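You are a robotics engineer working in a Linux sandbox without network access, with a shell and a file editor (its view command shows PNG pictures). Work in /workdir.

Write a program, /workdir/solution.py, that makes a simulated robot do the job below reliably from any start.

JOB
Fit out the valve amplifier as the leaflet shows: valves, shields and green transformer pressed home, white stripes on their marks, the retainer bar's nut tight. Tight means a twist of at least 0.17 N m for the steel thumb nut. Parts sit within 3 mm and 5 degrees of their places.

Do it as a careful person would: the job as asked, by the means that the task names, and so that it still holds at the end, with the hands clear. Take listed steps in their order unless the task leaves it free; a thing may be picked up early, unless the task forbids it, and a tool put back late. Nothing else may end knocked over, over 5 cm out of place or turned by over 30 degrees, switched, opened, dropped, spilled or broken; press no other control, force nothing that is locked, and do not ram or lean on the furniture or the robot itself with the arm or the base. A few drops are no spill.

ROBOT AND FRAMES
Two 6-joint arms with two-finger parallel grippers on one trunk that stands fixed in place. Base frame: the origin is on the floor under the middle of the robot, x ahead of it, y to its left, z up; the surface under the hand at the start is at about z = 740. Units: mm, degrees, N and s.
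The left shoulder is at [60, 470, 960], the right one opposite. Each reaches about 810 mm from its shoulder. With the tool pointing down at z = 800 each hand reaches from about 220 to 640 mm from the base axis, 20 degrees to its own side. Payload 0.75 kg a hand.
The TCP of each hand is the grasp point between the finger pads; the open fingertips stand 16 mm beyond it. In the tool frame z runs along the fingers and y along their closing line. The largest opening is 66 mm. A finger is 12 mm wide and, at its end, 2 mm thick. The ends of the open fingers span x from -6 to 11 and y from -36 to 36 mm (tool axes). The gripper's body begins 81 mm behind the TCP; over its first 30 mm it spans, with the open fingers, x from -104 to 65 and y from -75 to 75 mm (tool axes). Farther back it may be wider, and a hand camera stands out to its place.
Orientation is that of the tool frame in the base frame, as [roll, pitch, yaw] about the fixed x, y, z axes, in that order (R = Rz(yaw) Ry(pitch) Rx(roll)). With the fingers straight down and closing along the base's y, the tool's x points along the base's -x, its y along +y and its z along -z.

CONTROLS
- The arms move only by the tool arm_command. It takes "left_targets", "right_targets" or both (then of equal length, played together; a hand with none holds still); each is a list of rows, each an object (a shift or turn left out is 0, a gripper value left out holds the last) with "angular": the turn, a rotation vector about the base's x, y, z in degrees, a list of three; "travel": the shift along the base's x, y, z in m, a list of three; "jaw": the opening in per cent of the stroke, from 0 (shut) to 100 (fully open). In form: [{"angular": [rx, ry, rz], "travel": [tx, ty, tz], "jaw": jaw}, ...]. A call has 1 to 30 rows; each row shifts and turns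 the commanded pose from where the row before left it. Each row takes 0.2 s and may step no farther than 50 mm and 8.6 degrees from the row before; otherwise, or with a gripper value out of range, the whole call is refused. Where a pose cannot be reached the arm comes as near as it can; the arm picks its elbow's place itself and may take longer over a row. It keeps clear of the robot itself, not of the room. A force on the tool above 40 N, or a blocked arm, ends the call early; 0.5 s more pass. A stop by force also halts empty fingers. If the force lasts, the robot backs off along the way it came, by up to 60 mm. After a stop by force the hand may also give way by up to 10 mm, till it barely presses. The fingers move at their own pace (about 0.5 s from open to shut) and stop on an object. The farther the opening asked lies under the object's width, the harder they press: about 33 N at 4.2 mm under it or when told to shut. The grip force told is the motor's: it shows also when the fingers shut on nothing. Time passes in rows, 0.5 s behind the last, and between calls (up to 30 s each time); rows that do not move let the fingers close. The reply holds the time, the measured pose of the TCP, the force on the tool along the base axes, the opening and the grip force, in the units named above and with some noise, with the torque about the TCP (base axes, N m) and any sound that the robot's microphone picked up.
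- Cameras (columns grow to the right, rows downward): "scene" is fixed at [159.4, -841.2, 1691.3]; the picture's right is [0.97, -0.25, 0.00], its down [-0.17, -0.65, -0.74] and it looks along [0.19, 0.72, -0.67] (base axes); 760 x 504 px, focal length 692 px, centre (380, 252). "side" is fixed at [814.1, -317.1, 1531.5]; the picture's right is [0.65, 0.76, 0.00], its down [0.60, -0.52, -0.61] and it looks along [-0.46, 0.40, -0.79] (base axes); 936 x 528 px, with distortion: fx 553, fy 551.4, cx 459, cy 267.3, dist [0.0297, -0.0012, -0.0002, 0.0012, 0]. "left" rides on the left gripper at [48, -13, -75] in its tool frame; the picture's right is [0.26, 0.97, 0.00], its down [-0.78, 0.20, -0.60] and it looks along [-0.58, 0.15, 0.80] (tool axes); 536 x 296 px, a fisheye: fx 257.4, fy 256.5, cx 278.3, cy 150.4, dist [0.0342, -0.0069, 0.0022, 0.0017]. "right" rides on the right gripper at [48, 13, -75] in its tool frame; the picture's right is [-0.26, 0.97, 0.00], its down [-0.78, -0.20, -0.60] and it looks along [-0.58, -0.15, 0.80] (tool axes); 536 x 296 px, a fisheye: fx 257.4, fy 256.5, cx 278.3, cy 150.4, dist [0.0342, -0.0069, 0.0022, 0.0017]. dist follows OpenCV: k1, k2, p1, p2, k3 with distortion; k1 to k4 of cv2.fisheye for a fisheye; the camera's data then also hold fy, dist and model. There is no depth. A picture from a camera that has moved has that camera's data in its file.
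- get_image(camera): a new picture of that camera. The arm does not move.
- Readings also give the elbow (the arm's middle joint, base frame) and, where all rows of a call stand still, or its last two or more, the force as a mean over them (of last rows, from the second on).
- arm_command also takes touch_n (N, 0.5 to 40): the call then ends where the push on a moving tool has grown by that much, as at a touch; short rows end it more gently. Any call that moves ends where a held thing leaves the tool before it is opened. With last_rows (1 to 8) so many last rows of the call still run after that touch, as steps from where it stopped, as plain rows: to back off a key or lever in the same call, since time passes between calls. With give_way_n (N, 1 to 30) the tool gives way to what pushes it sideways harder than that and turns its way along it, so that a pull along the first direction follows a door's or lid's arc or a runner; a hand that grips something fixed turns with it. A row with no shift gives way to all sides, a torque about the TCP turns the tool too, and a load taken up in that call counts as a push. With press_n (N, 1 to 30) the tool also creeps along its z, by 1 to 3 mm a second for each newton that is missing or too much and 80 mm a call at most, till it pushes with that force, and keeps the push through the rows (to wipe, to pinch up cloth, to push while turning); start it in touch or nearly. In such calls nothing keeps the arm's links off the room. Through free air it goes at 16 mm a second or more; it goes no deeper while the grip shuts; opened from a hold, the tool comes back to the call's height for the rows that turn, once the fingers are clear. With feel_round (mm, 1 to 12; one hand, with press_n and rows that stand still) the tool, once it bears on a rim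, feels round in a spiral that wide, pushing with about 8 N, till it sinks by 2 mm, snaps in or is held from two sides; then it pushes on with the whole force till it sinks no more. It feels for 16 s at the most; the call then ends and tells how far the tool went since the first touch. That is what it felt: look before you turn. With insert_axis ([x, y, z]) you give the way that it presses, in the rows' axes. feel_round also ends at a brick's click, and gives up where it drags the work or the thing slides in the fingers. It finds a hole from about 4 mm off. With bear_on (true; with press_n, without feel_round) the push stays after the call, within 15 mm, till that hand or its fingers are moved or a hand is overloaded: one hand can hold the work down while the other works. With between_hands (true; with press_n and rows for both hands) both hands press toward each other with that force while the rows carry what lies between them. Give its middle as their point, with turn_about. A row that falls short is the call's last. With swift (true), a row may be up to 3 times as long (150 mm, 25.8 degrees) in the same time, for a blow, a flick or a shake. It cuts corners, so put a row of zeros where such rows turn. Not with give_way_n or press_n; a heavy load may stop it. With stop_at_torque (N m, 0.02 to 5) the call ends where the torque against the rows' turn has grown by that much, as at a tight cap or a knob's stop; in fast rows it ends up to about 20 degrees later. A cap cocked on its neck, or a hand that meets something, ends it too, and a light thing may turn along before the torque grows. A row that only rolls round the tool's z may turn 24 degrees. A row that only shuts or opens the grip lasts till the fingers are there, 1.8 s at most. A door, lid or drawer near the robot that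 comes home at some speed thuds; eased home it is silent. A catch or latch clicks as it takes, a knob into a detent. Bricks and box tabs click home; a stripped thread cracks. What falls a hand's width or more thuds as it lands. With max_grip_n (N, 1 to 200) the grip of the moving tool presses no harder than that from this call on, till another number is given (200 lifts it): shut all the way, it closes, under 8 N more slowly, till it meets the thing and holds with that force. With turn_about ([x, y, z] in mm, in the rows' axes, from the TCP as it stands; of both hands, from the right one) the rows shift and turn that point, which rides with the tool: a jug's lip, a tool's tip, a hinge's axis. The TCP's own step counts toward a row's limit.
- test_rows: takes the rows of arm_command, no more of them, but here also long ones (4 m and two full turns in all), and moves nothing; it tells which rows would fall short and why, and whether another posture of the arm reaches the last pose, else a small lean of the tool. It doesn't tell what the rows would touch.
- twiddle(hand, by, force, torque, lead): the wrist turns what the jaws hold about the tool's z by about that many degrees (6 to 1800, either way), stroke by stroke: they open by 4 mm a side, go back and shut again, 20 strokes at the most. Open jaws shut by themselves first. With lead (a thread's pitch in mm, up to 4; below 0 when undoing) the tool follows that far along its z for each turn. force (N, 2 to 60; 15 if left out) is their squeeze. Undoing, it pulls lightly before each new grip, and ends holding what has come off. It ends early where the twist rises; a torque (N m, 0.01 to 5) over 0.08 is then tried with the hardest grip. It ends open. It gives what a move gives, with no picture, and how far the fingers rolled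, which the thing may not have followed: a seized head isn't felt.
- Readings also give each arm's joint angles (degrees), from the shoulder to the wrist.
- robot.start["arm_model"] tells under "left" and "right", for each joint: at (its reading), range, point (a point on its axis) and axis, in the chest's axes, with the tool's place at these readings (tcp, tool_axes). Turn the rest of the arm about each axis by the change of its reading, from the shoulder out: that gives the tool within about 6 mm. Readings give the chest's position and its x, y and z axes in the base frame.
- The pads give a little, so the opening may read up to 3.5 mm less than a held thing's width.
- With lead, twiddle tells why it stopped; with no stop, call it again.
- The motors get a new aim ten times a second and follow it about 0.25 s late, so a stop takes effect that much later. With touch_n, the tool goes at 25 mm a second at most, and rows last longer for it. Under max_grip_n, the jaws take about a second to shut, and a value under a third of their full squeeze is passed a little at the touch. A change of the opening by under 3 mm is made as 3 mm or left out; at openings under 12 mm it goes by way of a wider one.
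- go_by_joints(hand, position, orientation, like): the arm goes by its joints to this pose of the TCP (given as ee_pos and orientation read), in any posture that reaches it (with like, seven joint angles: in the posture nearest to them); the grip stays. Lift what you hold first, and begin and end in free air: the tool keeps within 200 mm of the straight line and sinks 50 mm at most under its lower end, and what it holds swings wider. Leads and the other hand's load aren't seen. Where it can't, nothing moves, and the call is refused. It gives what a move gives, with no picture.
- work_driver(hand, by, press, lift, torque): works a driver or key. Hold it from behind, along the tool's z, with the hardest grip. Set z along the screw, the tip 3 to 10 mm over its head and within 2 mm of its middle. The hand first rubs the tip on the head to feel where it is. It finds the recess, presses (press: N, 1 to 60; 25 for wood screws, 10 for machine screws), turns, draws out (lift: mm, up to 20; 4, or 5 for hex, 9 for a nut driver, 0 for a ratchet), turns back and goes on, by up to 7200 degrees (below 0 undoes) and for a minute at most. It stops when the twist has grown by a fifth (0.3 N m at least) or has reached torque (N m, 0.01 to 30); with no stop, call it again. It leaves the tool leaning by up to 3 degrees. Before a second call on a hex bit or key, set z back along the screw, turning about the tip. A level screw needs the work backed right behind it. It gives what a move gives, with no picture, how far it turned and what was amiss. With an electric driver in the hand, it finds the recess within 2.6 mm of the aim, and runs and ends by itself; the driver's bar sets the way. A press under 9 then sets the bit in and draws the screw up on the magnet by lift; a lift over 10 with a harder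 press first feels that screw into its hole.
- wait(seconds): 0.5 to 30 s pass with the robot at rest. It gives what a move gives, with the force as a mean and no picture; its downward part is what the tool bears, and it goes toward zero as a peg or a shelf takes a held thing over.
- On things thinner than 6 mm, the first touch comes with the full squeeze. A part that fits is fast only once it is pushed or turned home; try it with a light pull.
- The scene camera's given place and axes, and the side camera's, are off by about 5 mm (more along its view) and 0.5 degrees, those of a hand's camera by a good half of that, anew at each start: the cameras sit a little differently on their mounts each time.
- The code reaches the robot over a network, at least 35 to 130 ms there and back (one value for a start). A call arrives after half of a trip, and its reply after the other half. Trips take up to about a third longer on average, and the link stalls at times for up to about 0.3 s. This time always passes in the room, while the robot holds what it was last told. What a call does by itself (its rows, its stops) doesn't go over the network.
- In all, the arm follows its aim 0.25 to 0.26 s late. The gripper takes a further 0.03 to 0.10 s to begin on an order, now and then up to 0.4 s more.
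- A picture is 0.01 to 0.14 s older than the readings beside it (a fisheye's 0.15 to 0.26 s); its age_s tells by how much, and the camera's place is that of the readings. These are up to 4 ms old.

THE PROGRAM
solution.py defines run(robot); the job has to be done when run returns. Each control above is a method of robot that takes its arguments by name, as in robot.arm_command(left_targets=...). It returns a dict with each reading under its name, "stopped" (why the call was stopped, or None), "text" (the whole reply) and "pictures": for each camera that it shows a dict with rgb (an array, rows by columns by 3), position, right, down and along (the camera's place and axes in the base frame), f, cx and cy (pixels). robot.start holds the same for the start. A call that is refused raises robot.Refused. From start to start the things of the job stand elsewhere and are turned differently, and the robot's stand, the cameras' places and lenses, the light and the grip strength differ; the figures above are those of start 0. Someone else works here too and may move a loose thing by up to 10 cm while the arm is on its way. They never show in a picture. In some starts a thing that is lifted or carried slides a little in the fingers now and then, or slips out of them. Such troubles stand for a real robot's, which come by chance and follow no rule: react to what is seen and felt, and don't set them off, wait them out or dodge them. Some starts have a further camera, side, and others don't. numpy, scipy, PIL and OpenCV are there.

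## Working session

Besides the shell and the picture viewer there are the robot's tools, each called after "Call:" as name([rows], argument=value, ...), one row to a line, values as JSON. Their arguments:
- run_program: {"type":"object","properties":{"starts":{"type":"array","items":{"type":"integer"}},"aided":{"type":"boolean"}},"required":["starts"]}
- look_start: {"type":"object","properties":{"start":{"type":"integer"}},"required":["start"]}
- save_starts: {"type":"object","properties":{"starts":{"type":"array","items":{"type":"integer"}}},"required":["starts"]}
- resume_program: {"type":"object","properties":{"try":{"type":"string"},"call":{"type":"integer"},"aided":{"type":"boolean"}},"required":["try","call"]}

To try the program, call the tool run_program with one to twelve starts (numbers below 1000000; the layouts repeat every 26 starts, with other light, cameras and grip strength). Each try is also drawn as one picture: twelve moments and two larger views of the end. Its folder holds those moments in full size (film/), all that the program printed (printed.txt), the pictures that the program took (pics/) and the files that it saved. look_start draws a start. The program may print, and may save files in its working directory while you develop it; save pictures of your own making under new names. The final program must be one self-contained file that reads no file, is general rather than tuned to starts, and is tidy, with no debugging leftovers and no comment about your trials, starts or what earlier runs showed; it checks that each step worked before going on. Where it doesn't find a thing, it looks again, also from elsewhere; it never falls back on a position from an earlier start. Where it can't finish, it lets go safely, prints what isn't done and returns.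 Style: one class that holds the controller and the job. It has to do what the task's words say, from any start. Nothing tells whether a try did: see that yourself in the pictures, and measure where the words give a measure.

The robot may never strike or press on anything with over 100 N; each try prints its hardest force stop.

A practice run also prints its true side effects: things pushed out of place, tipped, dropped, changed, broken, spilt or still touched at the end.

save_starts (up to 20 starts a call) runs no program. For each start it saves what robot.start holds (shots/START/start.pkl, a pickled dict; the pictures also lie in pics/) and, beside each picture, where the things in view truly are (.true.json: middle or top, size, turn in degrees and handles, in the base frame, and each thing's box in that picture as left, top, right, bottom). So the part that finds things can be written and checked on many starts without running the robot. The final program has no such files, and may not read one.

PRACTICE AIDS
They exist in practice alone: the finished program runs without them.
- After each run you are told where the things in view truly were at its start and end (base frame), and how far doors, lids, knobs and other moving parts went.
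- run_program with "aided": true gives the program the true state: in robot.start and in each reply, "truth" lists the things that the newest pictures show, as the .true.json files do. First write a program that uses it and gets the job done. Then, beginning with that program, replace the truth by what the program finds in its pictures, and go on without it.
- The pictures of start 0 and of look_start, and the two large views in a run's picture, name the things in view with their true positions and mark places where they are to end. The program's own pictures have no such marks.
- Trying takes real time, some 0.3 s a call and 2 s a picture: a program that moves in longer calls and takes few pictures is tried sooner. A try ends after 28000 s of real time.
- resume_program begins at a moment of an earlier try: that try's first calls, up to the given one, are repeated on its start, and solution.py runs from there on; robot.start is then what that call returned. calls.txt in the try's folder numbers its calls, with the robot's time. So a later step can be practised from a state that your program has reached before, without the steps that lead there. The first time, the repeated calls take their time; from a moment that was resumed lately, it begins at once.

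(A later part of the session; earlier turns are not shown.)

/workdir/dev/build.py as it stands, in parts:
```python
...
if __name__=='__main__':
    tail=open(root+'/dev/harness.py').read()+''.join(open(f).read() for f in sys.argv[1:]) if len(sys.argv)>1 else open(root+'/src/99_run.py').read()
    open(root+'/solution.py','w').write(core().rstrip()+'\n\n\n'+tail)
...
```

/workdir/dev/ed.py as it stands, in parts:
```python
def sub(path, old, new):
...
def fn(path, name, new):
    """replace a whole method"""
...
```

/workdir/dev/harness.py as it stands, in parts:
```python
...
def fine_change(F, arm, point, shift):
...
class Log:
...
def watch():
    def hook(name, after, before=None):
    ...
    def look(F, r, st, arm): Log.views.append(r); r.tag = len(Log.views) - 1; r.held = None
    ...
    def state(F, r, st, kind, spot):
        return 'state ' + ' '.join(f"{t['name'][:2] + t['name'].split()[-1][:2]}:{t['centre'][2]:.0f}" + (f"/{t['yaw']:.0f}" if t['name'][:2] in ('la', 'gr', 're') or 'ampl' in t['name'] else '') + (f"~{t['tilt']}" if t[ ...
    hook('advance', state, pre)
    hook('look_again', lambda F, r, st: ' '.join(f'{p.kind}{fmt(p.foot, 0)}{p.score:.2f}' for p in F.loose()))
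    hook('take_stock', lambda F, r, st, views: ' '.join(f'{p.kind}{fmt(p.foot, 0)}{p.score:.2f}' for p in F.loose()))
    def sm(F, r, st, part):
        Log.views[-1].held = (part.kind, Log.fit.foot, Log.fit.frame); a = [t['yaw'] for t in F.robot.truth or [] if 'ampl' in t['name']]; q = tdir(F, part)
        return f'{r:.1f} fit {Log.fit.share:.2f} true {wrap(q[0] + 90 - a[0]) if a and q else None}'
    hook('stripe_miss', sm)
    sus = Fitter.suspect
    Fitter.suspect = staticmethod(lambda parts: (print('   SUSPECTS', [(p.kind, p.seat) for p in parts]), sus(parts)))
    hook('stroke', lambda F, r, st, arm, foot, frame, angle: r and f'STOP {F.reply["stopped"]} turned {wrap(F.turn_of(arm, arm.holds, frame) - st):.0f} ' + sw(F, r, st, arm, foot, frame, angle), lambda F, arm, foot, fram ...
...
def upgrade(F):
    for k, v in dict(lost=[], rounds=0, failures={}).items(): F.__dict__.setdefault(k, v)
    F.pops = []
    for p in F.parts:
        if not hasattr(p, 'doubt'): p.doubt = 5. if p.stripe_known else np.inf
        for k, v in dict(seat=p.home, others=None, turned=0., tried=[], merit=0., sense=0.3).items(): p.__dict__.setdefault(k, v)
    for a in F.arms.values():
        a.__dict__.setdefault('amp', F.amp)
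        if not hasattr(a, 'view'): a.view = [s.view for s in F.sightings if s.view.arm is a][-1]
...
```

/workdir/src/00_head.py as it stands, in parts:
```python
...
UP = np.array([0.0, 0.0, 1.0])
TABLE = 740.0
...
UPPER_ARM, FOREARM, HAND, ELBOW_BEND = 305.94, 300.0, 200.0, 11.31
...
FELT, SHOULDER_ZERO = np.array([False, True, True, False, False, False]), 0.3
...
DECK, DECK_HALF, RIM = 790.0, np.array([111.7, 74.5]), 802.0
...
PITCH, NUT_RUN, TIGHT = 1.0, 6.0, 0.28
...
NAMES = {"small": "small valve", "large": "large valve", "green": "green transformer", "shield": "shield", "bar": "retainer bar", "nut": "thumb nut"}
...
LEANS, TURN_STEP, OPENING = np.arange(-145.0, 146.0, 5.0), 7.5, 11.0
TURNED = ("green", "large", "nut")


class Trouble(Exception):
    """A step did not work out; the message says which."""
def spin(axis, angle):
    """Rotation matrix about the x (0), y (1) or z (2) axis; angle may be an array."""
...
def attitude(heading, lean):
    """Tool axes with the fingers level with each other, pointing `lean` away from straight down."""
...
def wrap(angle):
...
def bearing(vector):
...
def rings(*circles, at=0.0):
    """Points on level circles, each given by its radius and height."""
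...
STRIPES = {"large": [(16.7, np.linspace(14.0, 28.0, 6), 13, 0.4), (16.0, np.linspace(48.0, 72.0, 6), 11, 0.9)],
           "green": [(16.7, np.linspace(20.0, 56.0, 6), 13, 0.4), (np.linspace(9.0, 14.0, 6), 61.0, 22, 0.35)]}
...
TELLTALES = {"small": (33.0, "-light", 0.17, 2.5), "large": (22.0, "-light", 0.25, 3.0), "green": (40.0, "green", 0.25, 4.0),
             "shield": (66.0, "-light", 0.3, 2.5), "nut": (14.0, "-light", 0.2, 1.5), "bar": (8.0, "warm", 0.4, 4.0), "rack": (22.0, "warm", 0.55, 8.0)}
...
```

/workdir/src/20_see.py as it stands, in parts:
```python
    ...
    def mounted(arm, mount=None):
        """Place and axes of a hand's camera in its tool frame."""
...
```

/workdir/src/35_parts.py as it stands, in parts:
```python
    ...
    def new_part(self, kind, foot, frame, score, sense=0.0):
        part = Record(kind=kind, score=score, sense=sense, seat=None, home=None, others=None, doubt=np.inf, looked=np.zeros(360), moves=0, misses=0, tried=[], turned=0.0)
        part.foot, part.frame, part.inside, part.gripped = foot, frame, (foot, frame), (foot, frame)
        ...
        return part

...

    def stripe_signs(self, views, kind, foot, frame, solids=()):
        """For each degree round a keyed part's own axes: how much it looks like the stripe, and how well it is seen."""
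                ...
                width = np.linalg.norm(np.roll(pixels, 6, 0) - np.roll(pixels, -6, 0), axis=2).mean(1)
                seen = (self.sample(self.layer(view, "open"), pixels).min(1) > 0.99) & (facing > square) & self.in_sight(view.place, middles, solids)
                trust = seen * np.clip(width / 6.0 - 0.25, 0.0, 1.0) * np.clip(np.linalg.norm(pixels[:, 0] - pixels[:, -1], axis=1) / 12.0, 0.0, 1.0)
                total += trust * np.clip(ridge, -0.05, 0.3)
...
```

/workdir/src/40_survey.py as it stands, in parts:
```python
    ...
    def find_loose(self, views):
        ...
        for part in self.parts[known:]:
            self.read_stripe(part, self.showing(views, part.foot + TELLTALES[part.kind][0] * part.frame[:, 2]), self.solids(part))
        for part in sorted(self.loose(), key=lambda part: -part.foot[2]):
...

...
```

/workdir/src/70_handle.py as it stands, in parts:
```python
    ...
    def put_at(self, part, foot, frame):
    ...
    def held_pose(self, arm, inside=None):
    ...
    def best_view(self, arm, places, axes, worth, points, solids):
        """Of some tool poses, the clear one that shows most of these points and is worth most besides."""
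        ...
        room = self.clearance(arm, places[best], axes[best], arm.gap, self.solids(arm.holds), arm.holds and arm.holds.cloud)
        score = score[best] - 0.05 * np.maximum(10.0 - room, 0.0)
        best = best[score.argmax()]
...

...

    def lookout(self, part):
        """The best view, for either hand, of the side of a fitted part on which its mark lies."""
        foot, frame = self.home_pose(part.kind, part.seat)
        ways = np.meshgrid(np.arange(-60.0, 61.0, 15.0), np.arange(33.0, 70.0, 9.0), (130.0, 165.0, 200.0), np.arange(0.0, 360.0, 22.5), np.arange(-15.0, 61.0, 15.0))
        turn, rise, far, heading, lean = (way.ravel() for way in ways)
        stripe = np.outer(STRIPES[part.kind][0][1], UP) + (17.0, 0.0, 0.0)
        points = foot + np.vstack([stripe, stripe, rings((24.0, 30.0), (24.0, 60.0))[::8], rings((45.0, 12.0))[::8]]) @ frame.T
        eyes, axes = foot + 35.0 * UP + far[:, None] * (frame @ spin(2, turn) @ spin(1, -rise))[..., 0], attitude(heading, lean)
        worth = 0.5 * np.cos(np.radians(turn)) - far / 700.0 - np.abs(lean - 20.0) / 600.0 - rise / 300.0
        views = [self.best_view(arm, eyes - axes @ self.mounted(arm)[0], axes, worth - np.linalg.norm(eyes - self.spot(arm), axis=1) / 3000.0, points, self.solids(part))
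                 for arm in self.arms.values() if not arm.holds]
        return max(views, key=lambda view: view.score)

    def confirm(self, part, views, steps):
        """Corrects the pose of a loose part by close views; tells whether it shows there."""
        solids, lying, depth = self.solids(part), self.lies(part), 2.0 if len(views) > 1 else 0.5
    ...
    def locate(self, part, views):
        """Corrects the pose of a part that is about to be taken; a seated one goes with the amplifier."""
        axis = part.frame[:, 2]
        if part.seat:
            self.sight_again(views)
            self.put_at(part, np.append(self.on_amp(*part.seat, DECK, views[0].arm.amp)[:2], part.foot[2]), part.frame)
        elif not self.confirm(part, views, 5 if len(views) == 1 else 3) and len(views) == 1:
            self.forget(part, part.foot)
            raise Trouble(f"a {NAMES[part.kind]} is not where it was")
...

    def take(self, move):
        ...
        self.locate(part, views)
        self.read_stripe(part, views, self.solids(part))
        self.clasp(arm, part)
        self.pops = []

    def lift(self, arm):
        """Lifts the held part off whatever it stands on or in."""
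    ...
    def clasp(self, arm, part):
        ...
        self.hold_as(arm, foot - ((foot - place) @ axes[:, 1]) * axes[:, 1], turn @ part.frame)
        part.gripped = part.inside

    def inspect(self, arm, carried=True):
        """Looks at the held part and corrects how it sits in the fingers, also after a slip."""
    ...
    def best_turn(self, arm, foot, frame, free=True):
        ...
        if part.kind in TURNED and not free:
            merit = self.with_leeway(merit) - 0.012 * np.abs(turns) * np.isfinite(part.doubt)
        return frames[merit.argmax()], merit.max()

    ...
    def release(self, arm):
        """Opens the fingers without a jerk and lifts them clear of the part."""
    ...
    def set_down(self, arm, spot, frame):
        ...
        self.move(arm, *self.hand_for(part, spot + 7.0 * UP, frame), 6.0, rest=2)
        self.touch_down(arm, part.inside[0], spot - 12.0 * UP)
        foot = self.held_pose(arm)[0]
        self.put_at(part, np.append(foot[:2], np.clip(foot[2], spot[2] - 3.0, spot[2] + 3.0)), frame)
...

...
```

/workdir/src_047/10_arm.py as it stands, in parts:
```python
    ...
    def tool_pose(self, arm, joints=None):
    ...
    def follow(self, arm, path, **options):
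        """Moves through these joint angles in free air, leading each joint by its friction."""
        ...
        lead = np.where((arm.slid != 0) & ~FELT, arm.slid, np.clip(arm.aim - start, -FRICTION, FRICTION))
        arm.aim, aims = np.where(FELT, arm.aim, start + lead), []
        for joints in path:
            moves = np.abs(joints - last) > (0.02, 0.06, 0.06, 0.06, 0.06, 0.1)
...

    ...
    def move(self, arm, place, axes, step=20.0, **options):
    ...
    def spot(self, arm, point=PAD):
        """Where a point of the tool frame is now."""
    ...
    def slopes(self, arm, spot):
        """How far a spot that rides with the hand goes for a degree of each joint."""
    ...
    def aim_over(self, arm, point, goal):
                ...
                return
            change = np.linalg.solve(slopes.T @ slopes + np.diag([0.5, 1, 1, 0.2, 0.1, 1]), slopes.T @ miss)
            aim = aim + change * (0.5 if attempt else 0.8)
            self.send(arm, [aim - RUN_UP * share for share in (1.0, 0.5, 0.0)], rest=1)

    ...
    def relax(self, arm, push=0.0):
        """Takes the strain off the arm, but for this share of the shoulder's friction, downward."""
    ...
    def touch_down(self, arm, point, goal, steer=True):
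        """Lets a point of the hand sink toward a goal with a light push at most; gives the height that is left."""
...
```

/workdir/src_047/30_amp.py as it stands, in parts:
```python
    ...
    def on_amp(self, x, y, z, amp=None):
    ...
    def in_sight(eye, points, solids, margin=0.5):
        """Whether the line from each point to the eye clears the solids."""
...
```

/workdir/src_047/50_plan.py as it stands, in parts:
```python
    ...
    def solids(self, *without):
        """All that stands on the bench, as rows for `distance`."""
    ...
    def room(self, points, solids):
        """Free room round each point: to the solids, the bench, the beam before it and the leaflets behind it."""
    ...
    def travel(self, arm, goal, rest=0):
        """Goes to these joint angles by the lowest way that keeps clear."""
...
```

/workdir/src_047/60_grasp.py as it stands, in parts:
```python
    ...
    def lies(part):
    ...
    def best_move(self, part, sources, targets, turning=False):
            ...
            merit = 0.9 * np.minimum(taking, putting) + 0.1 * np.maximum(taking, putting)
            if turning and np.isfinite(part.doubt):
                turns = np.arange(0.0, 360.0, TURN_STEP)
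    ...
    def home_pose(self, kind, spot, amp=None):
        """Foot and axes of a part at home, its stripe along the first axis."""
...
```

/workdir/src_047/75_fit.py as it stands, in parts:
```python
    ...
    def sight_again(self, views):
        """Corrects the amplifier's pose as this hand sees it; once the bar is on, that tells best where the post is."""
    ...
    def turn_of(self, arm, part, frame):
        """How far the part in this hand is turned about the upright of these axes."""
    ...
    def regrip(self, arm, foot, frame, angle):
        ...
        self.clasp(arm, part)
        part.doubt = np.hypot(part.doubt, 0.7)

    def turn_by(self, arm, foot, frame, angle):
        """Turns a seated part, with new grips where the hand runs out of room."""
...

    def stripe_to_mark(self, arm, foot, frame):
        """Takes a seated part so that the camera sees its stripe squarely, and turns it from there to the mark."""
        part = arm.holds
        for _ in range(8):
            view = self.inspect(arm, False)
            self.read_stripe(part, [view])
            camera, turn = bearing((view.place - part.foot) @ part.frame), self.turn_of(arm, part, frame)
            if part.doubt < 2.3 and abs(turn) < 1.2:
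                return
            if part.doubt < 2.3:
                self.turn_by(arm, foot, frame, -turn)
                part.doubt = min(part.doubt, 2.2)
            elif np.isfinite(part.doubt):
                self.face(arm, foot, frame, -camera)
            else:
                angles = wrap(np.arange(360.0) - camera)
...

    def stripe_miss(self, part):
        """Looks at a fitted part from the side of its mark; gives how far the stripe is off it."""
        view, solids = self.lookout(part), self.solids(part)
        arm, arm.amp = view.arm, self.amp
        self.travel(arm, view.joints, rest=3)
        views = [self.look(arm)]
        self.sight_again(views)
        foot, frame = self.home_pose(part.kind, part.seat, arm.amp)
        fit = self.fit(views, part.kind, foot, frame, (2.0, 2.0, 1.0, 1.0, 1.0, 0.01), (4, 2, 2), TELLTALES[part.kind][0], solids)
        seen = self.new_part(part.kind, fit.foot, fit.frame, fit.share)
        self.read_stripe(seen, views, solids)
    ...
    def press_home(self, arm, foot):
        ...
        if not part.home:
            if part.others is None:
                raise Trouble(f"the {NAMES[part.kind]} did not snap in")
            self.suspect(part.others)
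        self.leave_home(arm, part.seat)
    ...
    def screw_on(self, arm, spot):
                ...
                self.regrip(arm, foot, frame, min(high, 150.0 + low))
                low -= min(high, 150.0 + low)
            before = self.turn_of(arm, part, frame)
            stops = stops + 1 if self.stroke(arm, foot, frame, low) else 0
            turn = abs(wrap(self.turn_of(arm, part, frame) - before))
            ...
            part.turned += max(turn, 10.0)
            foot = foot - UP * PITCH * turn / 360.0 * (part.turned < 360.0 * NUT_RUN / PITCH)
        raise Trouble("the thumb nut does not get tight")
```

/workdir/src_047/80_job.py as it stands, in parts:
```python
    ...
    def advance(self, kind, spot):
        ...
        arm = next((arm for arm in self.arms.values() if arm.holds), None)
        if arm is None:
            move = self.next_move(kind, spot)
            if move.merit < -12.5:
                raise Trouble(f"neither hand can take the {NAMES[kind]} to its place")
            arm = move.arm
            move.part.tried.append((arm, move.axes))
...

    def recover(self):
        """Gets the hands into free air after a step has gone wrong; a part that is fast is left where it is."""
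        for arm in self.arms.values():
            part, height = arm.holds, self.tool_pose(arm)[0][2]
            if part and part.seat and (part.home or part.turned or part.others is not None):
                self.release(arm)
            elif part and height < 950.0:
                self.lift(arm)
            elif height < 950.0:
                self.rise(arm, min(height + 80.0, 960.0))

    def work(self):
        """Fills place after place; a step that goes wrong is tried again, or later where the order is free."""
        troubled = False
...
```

```bash
cd /workdir/dev; export PYTHONPATH=$PYTHONPATH:.; cat tr4.py; grep "^dump" ../runs/047_start35/printed.txt | tail -5; m=$(grep "^dump" ../runs/047_start35/printed.txt | awk '$4>752{print $2; exit}'); echo $m; python3 tr4.py 047_start35/$m 722 754 | cut -c1-230
```

```text
from lib import *
F,d=get(glob.glob('/workdir/runs/'+sys.argv[1]+'.pkl')[0]); a,b=int(sys.argv[2]),int(sys.argv[3])
for n,name,kw,r in d['log']:
    if n>b or n<a: continue
    if name=='get_image':
        T=r.get('truth') or []; print(n,'image',kw,[(t['name'][:7],t['centre'][2],t['tilt']) for t in T if t['centre'][2]>815 and 'ampl' not in t['name']]); continue
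    side='left' if 'left_targets' in kw else 'right'; arm=F.arms[side]
    F.take_readings(r); P,A=F.tool_pose(arm); rows=kw.get(arm.side+'_targets',[]); f=lambda v,n=1:' '.join(f'%6.{n}f'%x for x in v)
    print(n,side[0],'%2d'%len(rows),'cmd',f(sum(np.array(x['travel'])*1000 for x in rows)),'| pad',f(P+A@PAD),'| F',f(r[arm.side+'_force']),'Tz %5.2f'%r[side+'_torque'][2],'| tq/k',f(tq_of(F,arm)/STIFFNESS,2),'gap',arm.gap,[l for l in r['text'].split('\n') if 'heard' in l] or '', r['stopped'] or '')
    if len(sys.argv)>4: print(r['text'])
dump m12 call 650 t 969.9
dump m13 call 685 t 1016.0
dump m14 call 755 t 1138.5
dump m15 call 759 t 1142.5
dump m16 call 1042 t 1637.2
m14
722 l  3 cmd    0.0    0.0    0.0 | pad  479.7   47.7  912.5 | F  -14.4   14.6   -0.6 Tz -0.05 | tq/k  -0.42   1.20   0.01   0.23   0.48  -0.06 gap 24.4  
723 l 23 cmd    3.8    3.5    1.1 | pad  483.8   51.1  911.9 | F  -19.5   15.6   -0.9 Tz  0.16 | tq/k   0.12   1.44   0.05   0.26   0.78   0.18 gap 24.2  
724 l  2 cmd    0.6   -0.4    6.9 | pad  483.9   51.1  912.1 | F   -1.4    0.1    0.0 Tz -0.03 | tq/k  -0.19   0.05  -0.01  -0.10  -0.06   0.01 gap 24.2  
725 l  2 cmd    0.0    0.0    0.0 | pad  483.4   51.4  910.8 | F   -0.7    1.1   -0.6 Tz  0.05 | tq/k   0.12  -0.03  -0.02   0.02   0.12  -0.03 gap 48.2  
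726 l  3 cmd    0.4    0.3   20.8 | pad  483.9   51.2  939.2 | F  -23.6   18.6   -6.4 Tz  0.09 | tq/k   0.05   0.70  -0.14  -0.12   0.32  -0.02 gap 48.2  
727 l  1 cmd    0.0    0.0    0.0 | pad  484.0   51.1  939.4 | F  -24.0   17.0   -5.9 Tz  0.11 | tq/k  -0.28   0.77  -0.11  -0.11   0.33  -0.06 gap 48.2  
728 l 26 cmd   -0.9   -4.6   -3.0 | pad  482.7   47.9  937.9 | F  -17.7   19.7   -3.9 Tz  0.04 | tq/k  -0.25   0.82  -0.09   0.11  -0.35   0.11 gap 48.2  
729 l  3 cmd   -4.8   -2.0   16.3 | pad  481.0   45.7  930.0 | F   23.5  -27.2    2.8 Tz  0.04 | tq/k   0.26  -1.80  -0.06  -0.14  -0.35   0.06 gap 48.2  
730 l  5 cmd    0.2    2.7  -17.2 | pad  478.4   48.3  913.4 | F    0.7   -1.6   -5.0 Tz -0.06 | tq/k  -0.13  -1.08  -0.20   0.22   0.35   0.00 gap 48.2  
731 l  2 cmd    1.6   -0.3    0.3 | pad  479.8   48.0  913.9 | F   13.2  -17.9    0.7 Tz  0.09 | tq/k  -0.23  -1.26  -0.01  -0.16  -0.40  -0.03 gap 48.2  
732 l  3 cmd    0.0    0.0    0.0 | pad  479.7   47.5  914.1 | F    1.8   -2.9   -2.4 Tz -0.01 | tq/k  -0.11  -0.71  -0.12   0.19   0.02   0.05 gap 24.4  
733 l 23 cmd    3.3    5.9  -22.4 | pad  483.8   51.6  913.4 | F  -17.1    9.7   -0.5 Tz  0.20 | tq/k  -0.56   1.19   0.05   0.21   0.70   0.05 gap 24.2  
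734 l  2 cmd    3.0   -1.9    6.0 | pad  484.3   51.3  913.3 | F   19.7  -14.3    9.9 Tz -0.13 | tq/k   0.11   0.65   0.45   0.27  -0.50   0.02 gap 24.2  
735 l  2 cmd    0.0    0.0    0.0 | pad  484.9   51.8  913.1 | F  -11.7    8.1   -2.1 Tz  0.05 | tq/k  -0.15   0.36  -0.11  -0.18   0.07  -0.10 gap 48.2  
736 l  3 cmd    0.2   -0.4   19.1 | pad  486.0   52.2  937.5 | F  -22.4   17.4   -4.6 Tz  0.08 | tq/k   0.06   0.93  -0.11  -0.22   0.27  -0.05 gap 48.2  
737 l  1 cmd    0.0    0.0    0.0 | pad  486.2   52.2  938.0 | F  -21.8   17.5   -5.4 Tz  0.04 | tq/k   0.15   0.77  -0.14  -0.19   0.34   0.09 gap 48.2  
738 l 29 cmd   -3.3   -3.8   -4.2 | pad  482.0   49.0  935.2 | F  -18.5   22.0   -5.3 Tz  0.08 | tq/k  -0.03   0.64  -0.19  -0.18  -0.38  -0.03 gap 48.2  
739 l  5 cmd   -3.9   -3.1    4.6 | pad  480.9   46.5  917.2 | F   14.4  -15.9   -0.8 Tz  0.01 | tq/k   0.24  -1.52  -0.09   0.17  -0.21   0.12 gap 48.2  
740 l  2 cmd    0.8    4.5  -27.9 | pad  479.4   49.0  913.0 | F  -17.2   20.2   -3.1 Tz -0.08 | tq/k  -0.13   0.97  -0.10  -0.02   0.36  -0.01 gap 48.2  
741 l  2 cmd    1.5   -2.0    1.3 | pad  480.4   47.8  913.9 | F  -11.4   13.1   -1.9 Tz  0.11 | tq/k  -0.06   0.49  -0.13   0.03  -0.38  -0.04 gap 48.2  
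742 l  3 cmd    0.0    0.0    0.0 | pad  481.1   47.4  913.3 | F   12.1  -16.9   13.3 Tz  0.12 | tq/k  -0.27   1.44   0.54  -0.25  -0.86   0.10 gap 22.9  
743 l 23 cmd    2.9    1.8    1.1 | pad  483.7   49.5  913.1 | F  -24.5   18.9   -0.7 Tz  0.14 | tq/k   0.02   1.77   0.09   0.54   0.58   0.16 gap 22.9  
744 l  2 cmd   -6.8    4.9    6.3 | pad  477.4   46.4  913.7 | F  -12.8    2.6   -8.3 Tz  0.16 | tq/k  -1.29  -0.84  -0.25   0.28   1.06   0.38 gap 22.9  
745 l  2 cmd    0.0    0.0    0.0 | pad  476.1   52.8  913.2 | F   -7.7    4.3   -1.8 Tz  0.10 | tq/k  -0.27   0.19  -0.03  -0.20   0.32  -0.04 gap 47.9  
746 l  3 cmd   -0.4    0.1   18.2 | pad  476.6   53.4  938.3 | F  -12.1    9.2   -1.3 Tz -0.01 | tq/k  -0.05   0.74   0.04   0.02   0.05   0.06 gap 47.9  
747 l  1 cmd    0.0    0.0    0.0 | pad  476.8   53.2  937.5 | F    3.8   -4.0    4.0 Tz -0.10 | tq/k  -0.23   0.44   0.13  -0.01  -0.29   0.03 gap 47.9  
748 l 27 cmd    4.1   -3.8   -8.9 | pad  482.1   48.9  933.8 | F   -1.0    1.1    3.4 Tz  0.01 | tq/k  -0.01   0.74   0.13  -0.23  -0.31   0.07 gap 47.9  
749 l  5 cmd   -4.0   -2.7  -15.0 | pad  479.8   48.9  916.1 | F   -2.9    4.3    1.5 Tz -0.01 | tq/k   0.11   0.58   0.06  -0.13  -0.17   0.07 gap 47.9  
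750 l  2 cmd    0.6   -0.8   -4.8 | pad  480.5   47.3  914.3 | F   -0.1   -0.2    3.9 Tz  0.06 | tq/k  -0.02   0.73   0.15  -0.24  -0.38   0.00 gap 47.9  
751 l  3 cmd    0.0    0.0    0.0 | pad  480.0   46.0  913.5 | F  -14.4   19.3    0.5 Tz -0.10 | tq/k   0.21   1.64   0.09  -0.24   0.45  -0.06 gap 22.9  
752 l 23 cmd    4.7    6.6    1.9 | pad  478.7   43.5  913.3 | F   -4.2    4.9   -2.0 Tz -0.02 | tq/k   0.06   0.09  -0.10  -0.07   0.41  -0.04 gap 22.8  stopped in row 10 (left hand): the force on the tool passed its limit at 40 
753 l  2 cmd   -0.3    0.3   -7.3 | pad  478.9   43.4  913.2 | F   -0.2    0.8    3.6 Tz  0.05 | tq/k   0.11   0.64   0.11  -0.17  -0.44  -0.13 gap 22.8  
754 l  2 cmd    0.0    0.0    0.0 | pad  477.8   45.0  912.7 | F  -14.2   17.4   -3.1 Tz -0.02 | tq/k   0.32   0.74  -0.30  -0.17   0.29  -0.07 gap 41.8  
```

```bash
cd /workdir/dev; export PYTHONPATH=$PYTHONPATH:.; cat > /tmp/p1.py <<'EOF'
from ed import *
sub('src/00_head.py', 'TURNED = ("green", "large", "nut")\n', '''TURNED = ("green", "large", "nut")
# Doubt about where a stripe is, in degrees: good enough to carry the part, to press it, and a mere guess.
SURE, FAIR, GUESS = 2.3, 6.0, 45.0
''')
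sub('src/35_parts.py', 'doubt=np.inf,', 'doubt=GUESS,')
sub('src/60_grasp.py', 'if turning and np.isfinite(part.doubt):', 'if turning and part.kind in STRIPES:')
sub('src/70_handle.py', '- 0.012 * np.abs(turns) * np.isfinite(part.doubt)', '- 0.012 * np.abs(turns) * (part.kind in STRIPES)')
sub('src/10_arm.py', '''        arm.aim, aims = np.where(FELT, arm.aim, start + lead), []
''', '''        arm.aim, aims = np.where(FELT | bool(arm.holds and arm.holds.seat), arm.aim, start + lead), []
''')
fn('src/10_arm.py', 'settle', '''
    def held_up(self, arm):
        self.relax(arm)
        return Trouble(f"the {arm.side} hand is held up by something")

    def settle(self, arm, point, goal, within=1.2, height=1.8):
        """Brings a point of the tool frame to rest near a goal in free air."""
        before = np.inf
        for attempt in range(5):
            place, axes = self.tool_pose(arm)
            miss = goal - place - axes @ point
            if np.hypot(*miss[:2]) < within + 0.2 * attempt and abs(miss[2]) < height + 0.2 * attempt:
                return
            if np.linalg.norm(miss) > max(11.0, 0.7 * before):
                raise self.held_up(arm)
            before = np.linalg.norm(miss) if np.linalg.norm(miss) > 5.0 else np.inf
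            if np.isfinite(before):
                self.move(arm, place + miss, axes, 8.0, rest=2)
            else:
                self.follow(arm, [arm.joints + self.fine_change(arm, goal, miss * (0.8, 0.8, abs(miss[2]) > 0.7 * height))], rest=1)
''')
sub('src/10_arm.py', '''                return
            change = np.linalg.solve(slopes.T @ slopes + np.diag([0.5,''', '''                return
            if attempt > 2 and np.linalg.norm(miss) > 5.5:
                raise self.held_up(arm)
            change = np.linalg.solve(slopes.T @ slopes + np.diag([0.5,''')
sub('src/70_handle.py', '''        """The best view, for either hand, of the side of a fitted part on which its mark lies."""
        foot, frame = self.home_pose(part.kind, part.seat)
''', '''        """The best view, for either hand, of the side of a part on which its stripe is thought to be."""
        foot, frame = part.foot, part.frame
''')
sub('src/70_handle.py', '''        part.gripped = part.inside

    def inspect''', '''        part.gripped, part.doubt = part.inside, np.hypot(part.doubt, 1.0)

    def inspect''')
fn('src/70_handle.py', 'read_stripe', '''
    def read_stripe(self, part, views):
        """Turns a keyed part's first axis toward its stripe as the views show it, or else toward the side that was seen least."""
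        if part.kind not in STRIPES:
            return
        total, weight = self.stripe_signs(views, part.kind, part.foot, part.frame, self.solids(part))
        score = ndimage.gaussian_filter1d(total / (weight + 0.5), 2.0, mode="wrap")
        near = score.argmax() + np.arange(-10, 11)
        part.looked = part.looked + ndimage.minimum_filter1d(weight, 21, mode="wrap")
        if score.max() > 0.04 and weight[near % 360].min() > 0.3:
            angle = wrap(np.average(near, weights=np.maximum(score[near % 360] - 0.5 * score.max(), 0.0)))
            eye = (views[-1].place - part.foot) @ part.frame
            doubt = np.hypot(0.9, 5.0 * np.sin(np.radians(bearing(eye) - angle))) + 3.0 * (len(views) > 2)
            if abs(angle) < 12.0:
                angle, doubt = angle / (1.0 + (doubt / part.doubt) ** 2), min(doubt, part.doubt)
            elif part.doubt < FAIR and part.looked[0] < 0.3:
                return
            part.looked, part.doubt = np.zeros(360), doubt
        elif part.doubt >= GUESS or part.doubt > SURE and part.looked[0] > 1.5:
            angle = np.argmax(ndimage.gaussian_filter1d(np.exp(-2.0 * part.looked), 30.0, mode="wrap"))
            part.looked, part.doubt = np.roll(part.looked, -angle), GUESS
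        else:
            return
        turn = spin(2, angle)
        part.frame = part.frame @ turn
        part.inside, part.gripped = ((foot, frame @ turn) for foot, frame in (part.inside, part.gripped))

    def view_stripe(self, part):
        """Looks at a standing part with a free hand and reads its stripe; gives the hand."""
        view = self.lookout(part)
        arm, arm.amp = view.arm, self.amp
        self.travel(arm, view.joints, rest=3)
        views = [self.look(arm)]
        self.locate(part, views)
        if part.seat:
            fit = self.fit(views, part.kind, part.foot, arm.amp[1] @ self.amp[1].T @ part.frame, (2.0, 2.0, 1.0, 1.0, 1.0, 0.01), (4, 2, 2),
                           TELLTALES[part.kind][0], self.solids(part))
            self.put_at(part, fit.foot, fit.frame)
        self.read_stripe(part, views)
        return arm

    def seek_stripe(self, part):
        """Looks for the stripe of a keyed part from up to three sides, as long as that tells anything new."""
        for _ in range(3):
            before = part.frame
            if part.doubt < SURE or self.lies(part):
                return
            self.view_stripe(part)
            if part.frame[:, 0] @ before[:, 0] > 0.95:
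                return
''')
sub('src/70_handle.py', 'self.read_stripe(part, views, self.solids(part))\n        self.clasp', 'self.read_stripe(part, views)\n        self.clasp')
sub('src/40_survey.py', 'part.frame[:, 2]), self.solids(part))', 'part.frame[:, 2]))')
sub('src/35_parts.py', 'def stripe_signs(self, views, kind, foot, frame, solids=()):', 'def stripe_signs(self, views, kind, foot, frame, solids):')
sub('src/35_parts.py', 'self.in_sight(view.place, middles, solids)\n                trust', 'self.in_sight(view.place, middles, solids, 2.5)\n                trust')
sub('src/70_handle.py', '''        self.touch_down(arm, part.inside[0], spot - 12.0 * UP)
''', '''        if self.touch_down(arm, part.inside[0], spot - 12.0 * UP) > 20.5:
            self.fixtures.append(np.array([*spot[:2], 0.0, 0.0, 0.0, 10.0, TABLE + 5.0]))
            self.lost.append(spot)
            raise self.held_up(arm)
''')
sub('src/75_fit.py', '''        part.doubt = np.hypot(part.doubt, 0.7)
''', '')
fn('src/75_fit.py', 'face', '')
fn('src/75_fit.py', 'stripe_to_mark', '''
    def stripe_to_mark(self, arm, foot, frame):
        """Turns a seated part till its stripe is at the mark, and reads it anew where the camera has it in view."""
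        part = arm.holds
        for _ in range(4):
            self.read_stripe(part, [self.inspect(arm, False)])
            turn = self.turn_of(arm, part, frame)
            if abs(turn) < 1.2:
                break
            self.turn_by(arm, foot, frame, -turn)
            if part.doubt > FAIR:
                break
        if part.doubt > FAIR:
            raise Trouble(f"the stripe of the {NAMES[part.kind]} has to be looked at again")
''')
fn('src/75_fit.py', 'stripe_miss', '''
    def stripe_miss(self, part):
        """Looks at a fitted part from the side of its mark; gives how far the stripe is off it."""
        part.doubt, part.looked = 20.0, np.zeros(360)
        arm = self.view_stripe(part)
        miss = bearing(self.home_pose(part.kind, part.seat, arm.amp)[1].T @ part.frame[:, 0]) * (part.doubt < FAIR)
        self.put_at(part, *self.home_pose(part.kind, part.seat))
        part.doubt = 0.0
        return miss
''')
sub('src/75_fit.py', '''            if part.others is None:
                raise Trouble(f"the {NAMES[part.kind]} did not snap in")''', '''            if part.others is None:
                part.doubt = max(part.doubt, 2.0 * FAIR)
                raise Trouble(f"the {NAMES[part.kind]} did not snap in")''')
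EOF
python3 /tmp/p1.py; grep -n "isfinite" ../src/* harness.py feas3.py lib.py | cut -c1-200
```

```text
../src/10_arm.py:202:            if np.isfinite(before):
../src/35_parts.py:43:        ranks = np.rint(share * np.maximum(np.isfinite(values).sum(0) - 1, 0)).astype(int)
../src/60_grasp.py:98:        while len(spots) < count and np.isfinite(score.max()):
```

```bash
cd /workdir/dev; export PYTHONPATH=$PYTHONPATH:.; cat > /tmp/p2.py <<'EOF'
from ed import *
sub('src/70_handle.py', 'score = score[best] - 0.05 * np.maximum(10.0 - room, 0.0)', 'score = score[best] - 0.05 * np.maximum(10.0 - room, 0.0) - 2.0 * (room < 3.0)')
fn('src/70_handle.py', 'lookout', '''
    def lookout(self, part):
        """The best view, for either free hand, of the side of a part on which its stripe is thought to be."""
        ways = np.meshgrid(np.arange(-75.0, 76.0, 15.0), np.arange(33.0, 70.0, 9.0), (130.0, 165.0, 200.0), np.arange(0.0, 360.0, 22.5), np.arange(-15.0, 61.0, 15.0))
        turn, rise, far, heading, lean = (way.ravel() for way in ways)
        stripe, solids, views = np.outer(STRIPES[part.kind][0][1], UP) + (17.0, 0.0, 0.0), self.solids(part), []
        points = part.foot + np.vstack([stripe, stripe, rings((24.0, 30.0), (24.0, 60.0))[::8], rings((45.0, 12.0))[::8]]) @ part.frame.T
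        eyes, axes = part.foot + 35.0 * UP + far[:, None] * (part.frame @ spin(2, turn) @ spin(1, -rise))[..., 0], attitude(heading, lean)
        worth = 0.5 * np.cos(np.radians(turn)) - far / 700.0 - np.abs(lean - 20.0) / 600.0 - rise / 300.0
        for arm in (arm for arm in self.arms.values() if not arm.holds):
            places = eyes - axes @ self.mounted(arm)[0]
            cramped = self.room(np.stack([eyes, places, places - 110.0 * axes[..., 2], places - HAND * axes[..., 2]]), self.solids()).min(0) < 22.0
            views.append(self.best_view(arm, places, axes, worth - cramped - np.linalg.norm(eyes - self.spot(arm), axis=1) / 3000.0, points, solids))
        return max(views, key=lambda view: view.score)
''')
sub('src/70_handle.py', '''        axis = part.frame[:, 2]
        if part.seat:
            self.sight_again(views)
            self.put_at(part, np.append(self.on_amp(*part.seat, DECK, views[0].arm.amp)[:2], part.foot[2]), part.frame)
''', '''        axis = part.frame[:, 2]
        if part.seat:
            self.sight_again(views)
            amp = views[0].arm.amp
            self.put_at(part, np.append(self.on_amp(*part.seat, DECK, amp)[:2], part.foot[2]), amp[1] @ spin(2, bearing(amp[1].T @ part.frame[:, 0])))
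''')
fn('src/70_handle.py', 'view_stripe', '''
    def view_stripe(self, part):
        """Reads the stripe of a standing part with a free hand, if one can get a view of it; gives the hand."""
        view = self.lookout(part)
        arm, arm.amp = view.arm, self.amp
        if view.score > 0.0:
            self.travel(arm, view.joints, rest=3)
            views = [self.look(arm)]
            self.locate(part, views)
            if part.seat:
                fit = self.fit(views, part.kind, part.foot, part.frame, (2.0, 2.0, 1.5, 1.0, 1.0, 0.01), (4, 2, 2), TELLTALES[part.kind][0], self.solids(part))
                self.put_at(part, fit.foot, fit.frame)
            self.read_stripe(part, views)
        return arm
''')
sub('src/75_fit.py', '        part.doubt = 0.0\n', '        part.doubt = 1.0\n')
sub('src/80_job.py', '''        if arm is None:
            move = self.next_move''', '''        if arm is None:
            for part in self.parts:
                if part.kind == kind and kind in STRIPES and part.others is None and not part.home:
                    self.seek_stripe(part)
            move = self.next_move''')
fn('src/80_job.py', 'recover', '''
    def recover(self):
        """Gets the hands into free air after a step has gone wrong; a part that is fast, or only turned wrongly, stays in its seat."""
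        for arm in self.arms.values():
            part, height = arm.holds, self.tool_pose(arm)[0][2]
            if part and part.seat and (part.home or part.turned or part.others is not None or part.kind in STRIPES and part.doubt > FAIR and part.misses % 3):
                self.put_at(part, *self.held_pose(arm))
                self.release(arm)
            elif part and height < 950.0:
                self.lift(arm)
            elif height < 950.0:
                self.rise(arm, min(height + 80.0, 960.0))
''')
sub('src/75_fit.py', '''                low -= min(high, 150.0 + low)
''', '''                low -= min(high, 150.0 + low)
                foot = foot + 0.6 * (self.spot(arm, part.inside[0]) - foot) * (1, 1, 0)
''')
sub('src/75_fit.py', '''            foot = foot - UP * PITCH * turn / 360.0 * (part.turned < 360.0 * NUT_RUN / PITCH)
''', '''            foot = foot + 0.6 * (self.spot(arm, part.inside[0]) - foot) * (1, 1, 0) - UP * PITCH * turn / 360.0 * (part.turned < 360.0 * NUT_RUN / PITCH)
''')
sub('dev/harness.py', "    hook('stripe_miss', sm)\n", """    hook('stripe_miss', sm)
    hook('lookout', lambda F, r, st, part: f'{part.kind} {r.arm.side} score {r.score:.2f}')
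""")
sub('dev/harness.py', "        for k, v in dict(seat=p.home,", "        p.doubt = min(p.doubt, GUESS)\n        for k, v in dict(seat=p.home,")
EOF
python3 /tmp/p2.py; python3 build.py e18.py; cat feas3.py; cat lib.py | head -50
```

```text
from lib import *
DIRS={(1,555):65,(4,323):106,(6,611):-10,(6,406):2,(6,394):-51,(14,389):-23,(15,382):38,(17,530):-83,(18,338):150}
def world(s,flip=False):
    F,d=get('/workdir/runs/031_start0/survey.pkl'); F.parts=[]; upgrade(F); F.sightings=[]; F.field[:]=99
    for a in F.arms.values(): a.error[:]=0
    th=things(s); a=[t for t in th if t['name']=='valve amplifier'][0]
    F.amp=(np.array([*a['centre'][:2],DECK])-spin(2,a['yaw'])@(0,1,0),spin(2,a['yaw'])); F.fixtures=[]
    for t in th:
        k=KIND.get(t['name']); c=np.array(t['centre'],float); z=t['size']
        if k in SHAPES:
            fr=spin(2,t['yaw']-90*(k in STRIPES)) if t['tilt']<45 else spin(2,DIRS[s,int(c[0])]+180*flip)@spin(1,90)
            p=F.new_part(k,c-fr[:,2]*SHAPES[k].height/2,fr,1.); p.doubt=3. if k in STRIPES else np.inf; F.parts.append(p)
        elif k=='rest': F.fixtures.append(np.array([*c[:2],t['yaw'],z[0]/2,z[1]/2,0,TABLE+20]))
        elif t['name']!='valve amplifier': F.fixtures.append(np.array([*c[:2],t['yaw'],z[0]/2,z[1]/2,0,t['foot_top_z'][1]]))
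    if not any(t['name']=='valve rack' for t in th) or not any(t['name']=='wooden rest' for t in th):
        sv=[p for p in SURV if sno(p)==s]
        if sv:
            G,d=get(sv[0]); G.parts=[]; G.fixtures=[]; G.find_bench(d['views']); G.find_fixtures(d['views']); dy=wrap(bearing(G.amp[1][:,0])-a['yaw'])
            if not any(t['name']=='valve rack' for t in th):
                for r in G.fixtures: r[:2]+=(F.amp[0]-G.amp[0])[:2]; F.fixtures.append(r)
        b=F.loose('bar')[0]; F.fixtures.append(np.array([*b.foot[:2], bearing(b.frame[:, 0]), 20.0, 24.0, 0.0, TABLE + 20.0]))
    P=np.array([p.foot for p in F.parts]); F.middle=(P[:,1].min()+P[:,1].max())/2; F.back=P[:,0].max()+45; F.front=237 if P[:,0].min()<310 else 290
    return F
def plot(F,k=1.3):
    im=np.full((int(520*k),int(600*k),3),255,np.uint8)
    px=lambda p:(int((F.middle+300-p[1])*k),int((720-p[0])*k))
    for r in F.solids():
        R=spin(2,r[2])[:2,:2]; pts=np.array([px(r[:2]+R@(np.array([sx*r[3],sy*r[4]])+r[5]*compass(np.array(a))[:2])) for sx,sy,a0 in ((1,1,0),(-1,1,90),(-1,-1,180),(1,-1,270)) for a in np.arange(a0,a0+91.,30)])
        cv2.polylines(im,[pts],True,(0,0,0))
    for p in F.parts:
        cv2.putText(im,p.kind[:2],px(p.foot),0,.45,(200,0,0)); cv2.line(im,px(p.foot),px(p.foot+p.frame[:,2]*56),(0,0,255))
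    cv2.line(im,px((F.front,-900)),px((F.front,900)),(0,160,0))
    return im
def simulate(F):
    out=[]; worst=99
    for k,q in F.steps():
        if not F.loose(k): out.append(k+' none'); continue
        for _ in range(8):
            m=F.next_move(k,q); p=m.part
            if m.merit<-50: out.append('STUCK '+p.kind); worst=-99; F.put_at(p,*F.home_pose(k,q)); p.home=p.seat=q; break
            ax=p.frame.T@m.axes; lean=np.degrees(np.arctan2(np.cross(ax[:, 1], UP) @ ax[:, 2], -ax[2, 2]))
            out.append('%s%s%s%s %.0f/%.0f'%('>' if m.aside else '',p.kind[:2],'_'*int(p.frame[2,2]<.7),m.arm.side[0].upper()+'_'*bool(m.aside and m.aside[1][2,2]<.7),m.merit,lean)); worst=min(worst,m.merit)
            F.put_at(p,*(m.aside or F.home_pose(k,q))); p.moves+=1
            if not m.aside: p.home=p.seat=q; break
    return worst,out
if __name__=='__main__':
  for s in map(int,sys.argv[1:]):
    t0=time.process_time(); F=world(s%100,s>=100); worst,out=simulate(F)
    print(s,'%.0fs yaw%.0f WORST %.1f'%(time.process_time()-t0,bearing(F.amp[1][:,0]),worst),' | '.join(out),flush=True)
import sys,os,pickle,time,json,glob
sys.path.insert(0,os.path.dirname(os.path.abspath(__file__)))
import build
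open('/tmp/core_%d.py'%os.getpid(),'w').write(build.core())
exec(compile(build.core(),'/tmp/core_%d.py'%os.getpid(),'exec'))
from mont import mont
np.set_printoptions(precision=2, suppress=True, linewidth=170)
class Fake:
    Refused=Exception
    def __init__(s,start): s.start=start
def things(s):
    th={}
    for f in glob.glob(f'/workdir/shots/{s%26}/pics/*.true.json'):
        for t in json.load(open(f))['things']: th[(t['name'],tuple(t['centre']))]=t
    return list(th.values())
def draw(view,pts,col=(0,255,255),im=None,k=3):
    if im is None: im=cv2.resize(np.clip(view.rgb,0,255).astype(np.uint8),None,fx=k,fy=k,interpolation=cv2.INTER_CUBIC)
    for p in np.reshape(pts,(-1,2)):
        if np.all(np.abs(p)<5000): cv2.circle(im,tuple(np.rint((p+.5)*k-.5).astype(int).tolist()),1,col,-1)
    return im
exec(open(os.path.dirname(os.path.abspath(__file__))+'/harness.py').read())
def get(path):
    F,d=load(Fake({}),path); return F,d
def slab(views,O,U,W,ur,vr,res,grid=10,gamma=.65):
    uu,vv=np.meshgrid(np.arange(*ur,res),np.arange(vr[1],vr[0],-res)); P=np.array(O,float)+uu[...,None]*U+vv[...,None]*W; ims=[]
    for v in views:
        uv=Fitter.project(v,P).astype(np.float32); ims.append(cv2.remap(v.rgb,uv[...,0],uv[...,1],cv2.INTER_CUBIC))
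    im=(255*np.clip(np.median(ims,0)/255,0,1)**gamma).astype(np.uint8).copy()
    if not grid: return im
    for g in range(int(np.ceil(ur[0]/grid))*grid,int(ur[1]),grid):
        x=int(round((g-ur[0])/res)); cv2.putText(im,str(g),(x-8,12),0,.3,(0,255,255))
        for g2 in range(int(np.ceil(vr[0]/grid))*grid,int(vr[1]),grid): cv2.circle(im,(x,int(round((vr[1]-g2)/res))),1,(0,255,255),-1)
    for g in range(int(np.ceil(vr[0]/grid))*grid,int(vr[1]),grid): cv2.putText(im,str(g),(1,int(round((vr[1]-g)/res))+3),0,.3,(0,255,255))
    return im
def sideview(v,P,w,zr,res,z0=740,**k):
    d=np.r_[P[:2],0]-v.place; U=unit(np.array([d[1],-d[0],0])); return slab([v],[P[0],P[1],z0],U,UP,(-w,w),zr,res,**k)
def save(im,path='/tmp/m.png'): cv2.imwrite(path,np.ascontiguousarray(im[...,::-1]))

KIND={'large valve': 'large', 'small valve': 'small', 'green transformer': 'green', 'valve shield': 'shield', 'steel thumb nut': 'nut', 'retainer bar': 'bar', 'valve rack':'rack','wooden rest':'rest'}
SURV=sorted(glob.glob('/workdir/runs/03[12]_start*/survey.pkl'),key=lambda p:int(p.split('start')[1].split('/')[0]))
def sno(p): return int(p.split('start')[1].split('/')[0])
def truth_in(F,s):
    th=things(s); a=[t for t in th if t['name']=='valve amplifier'][0]; dy=wrap(bearing(F.amp[1][:,0])-a['yaw']); R=spin(2,dy*.5); out=[]
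    for t in th:
        if t['name'] in KIND:
            c=F.on_amp(0,1,0)*(1,1,0)+R@(np.array(t['centre'],float)-[*a['centre'][:2],0]); out.append(Record(kind=KIND[t['name']],c=c,t=t))
    return out
def overlay(v,kind,foot,frame,k=4,pad=14,gamma=.7,pose=None):
    place=v.place
    E=Fitter.outline(kind,(place-foot)@frame); uv=np.vstack([Fitter.project(v,foot+p[x]@frame.T) for p,_,_,x in E])
```

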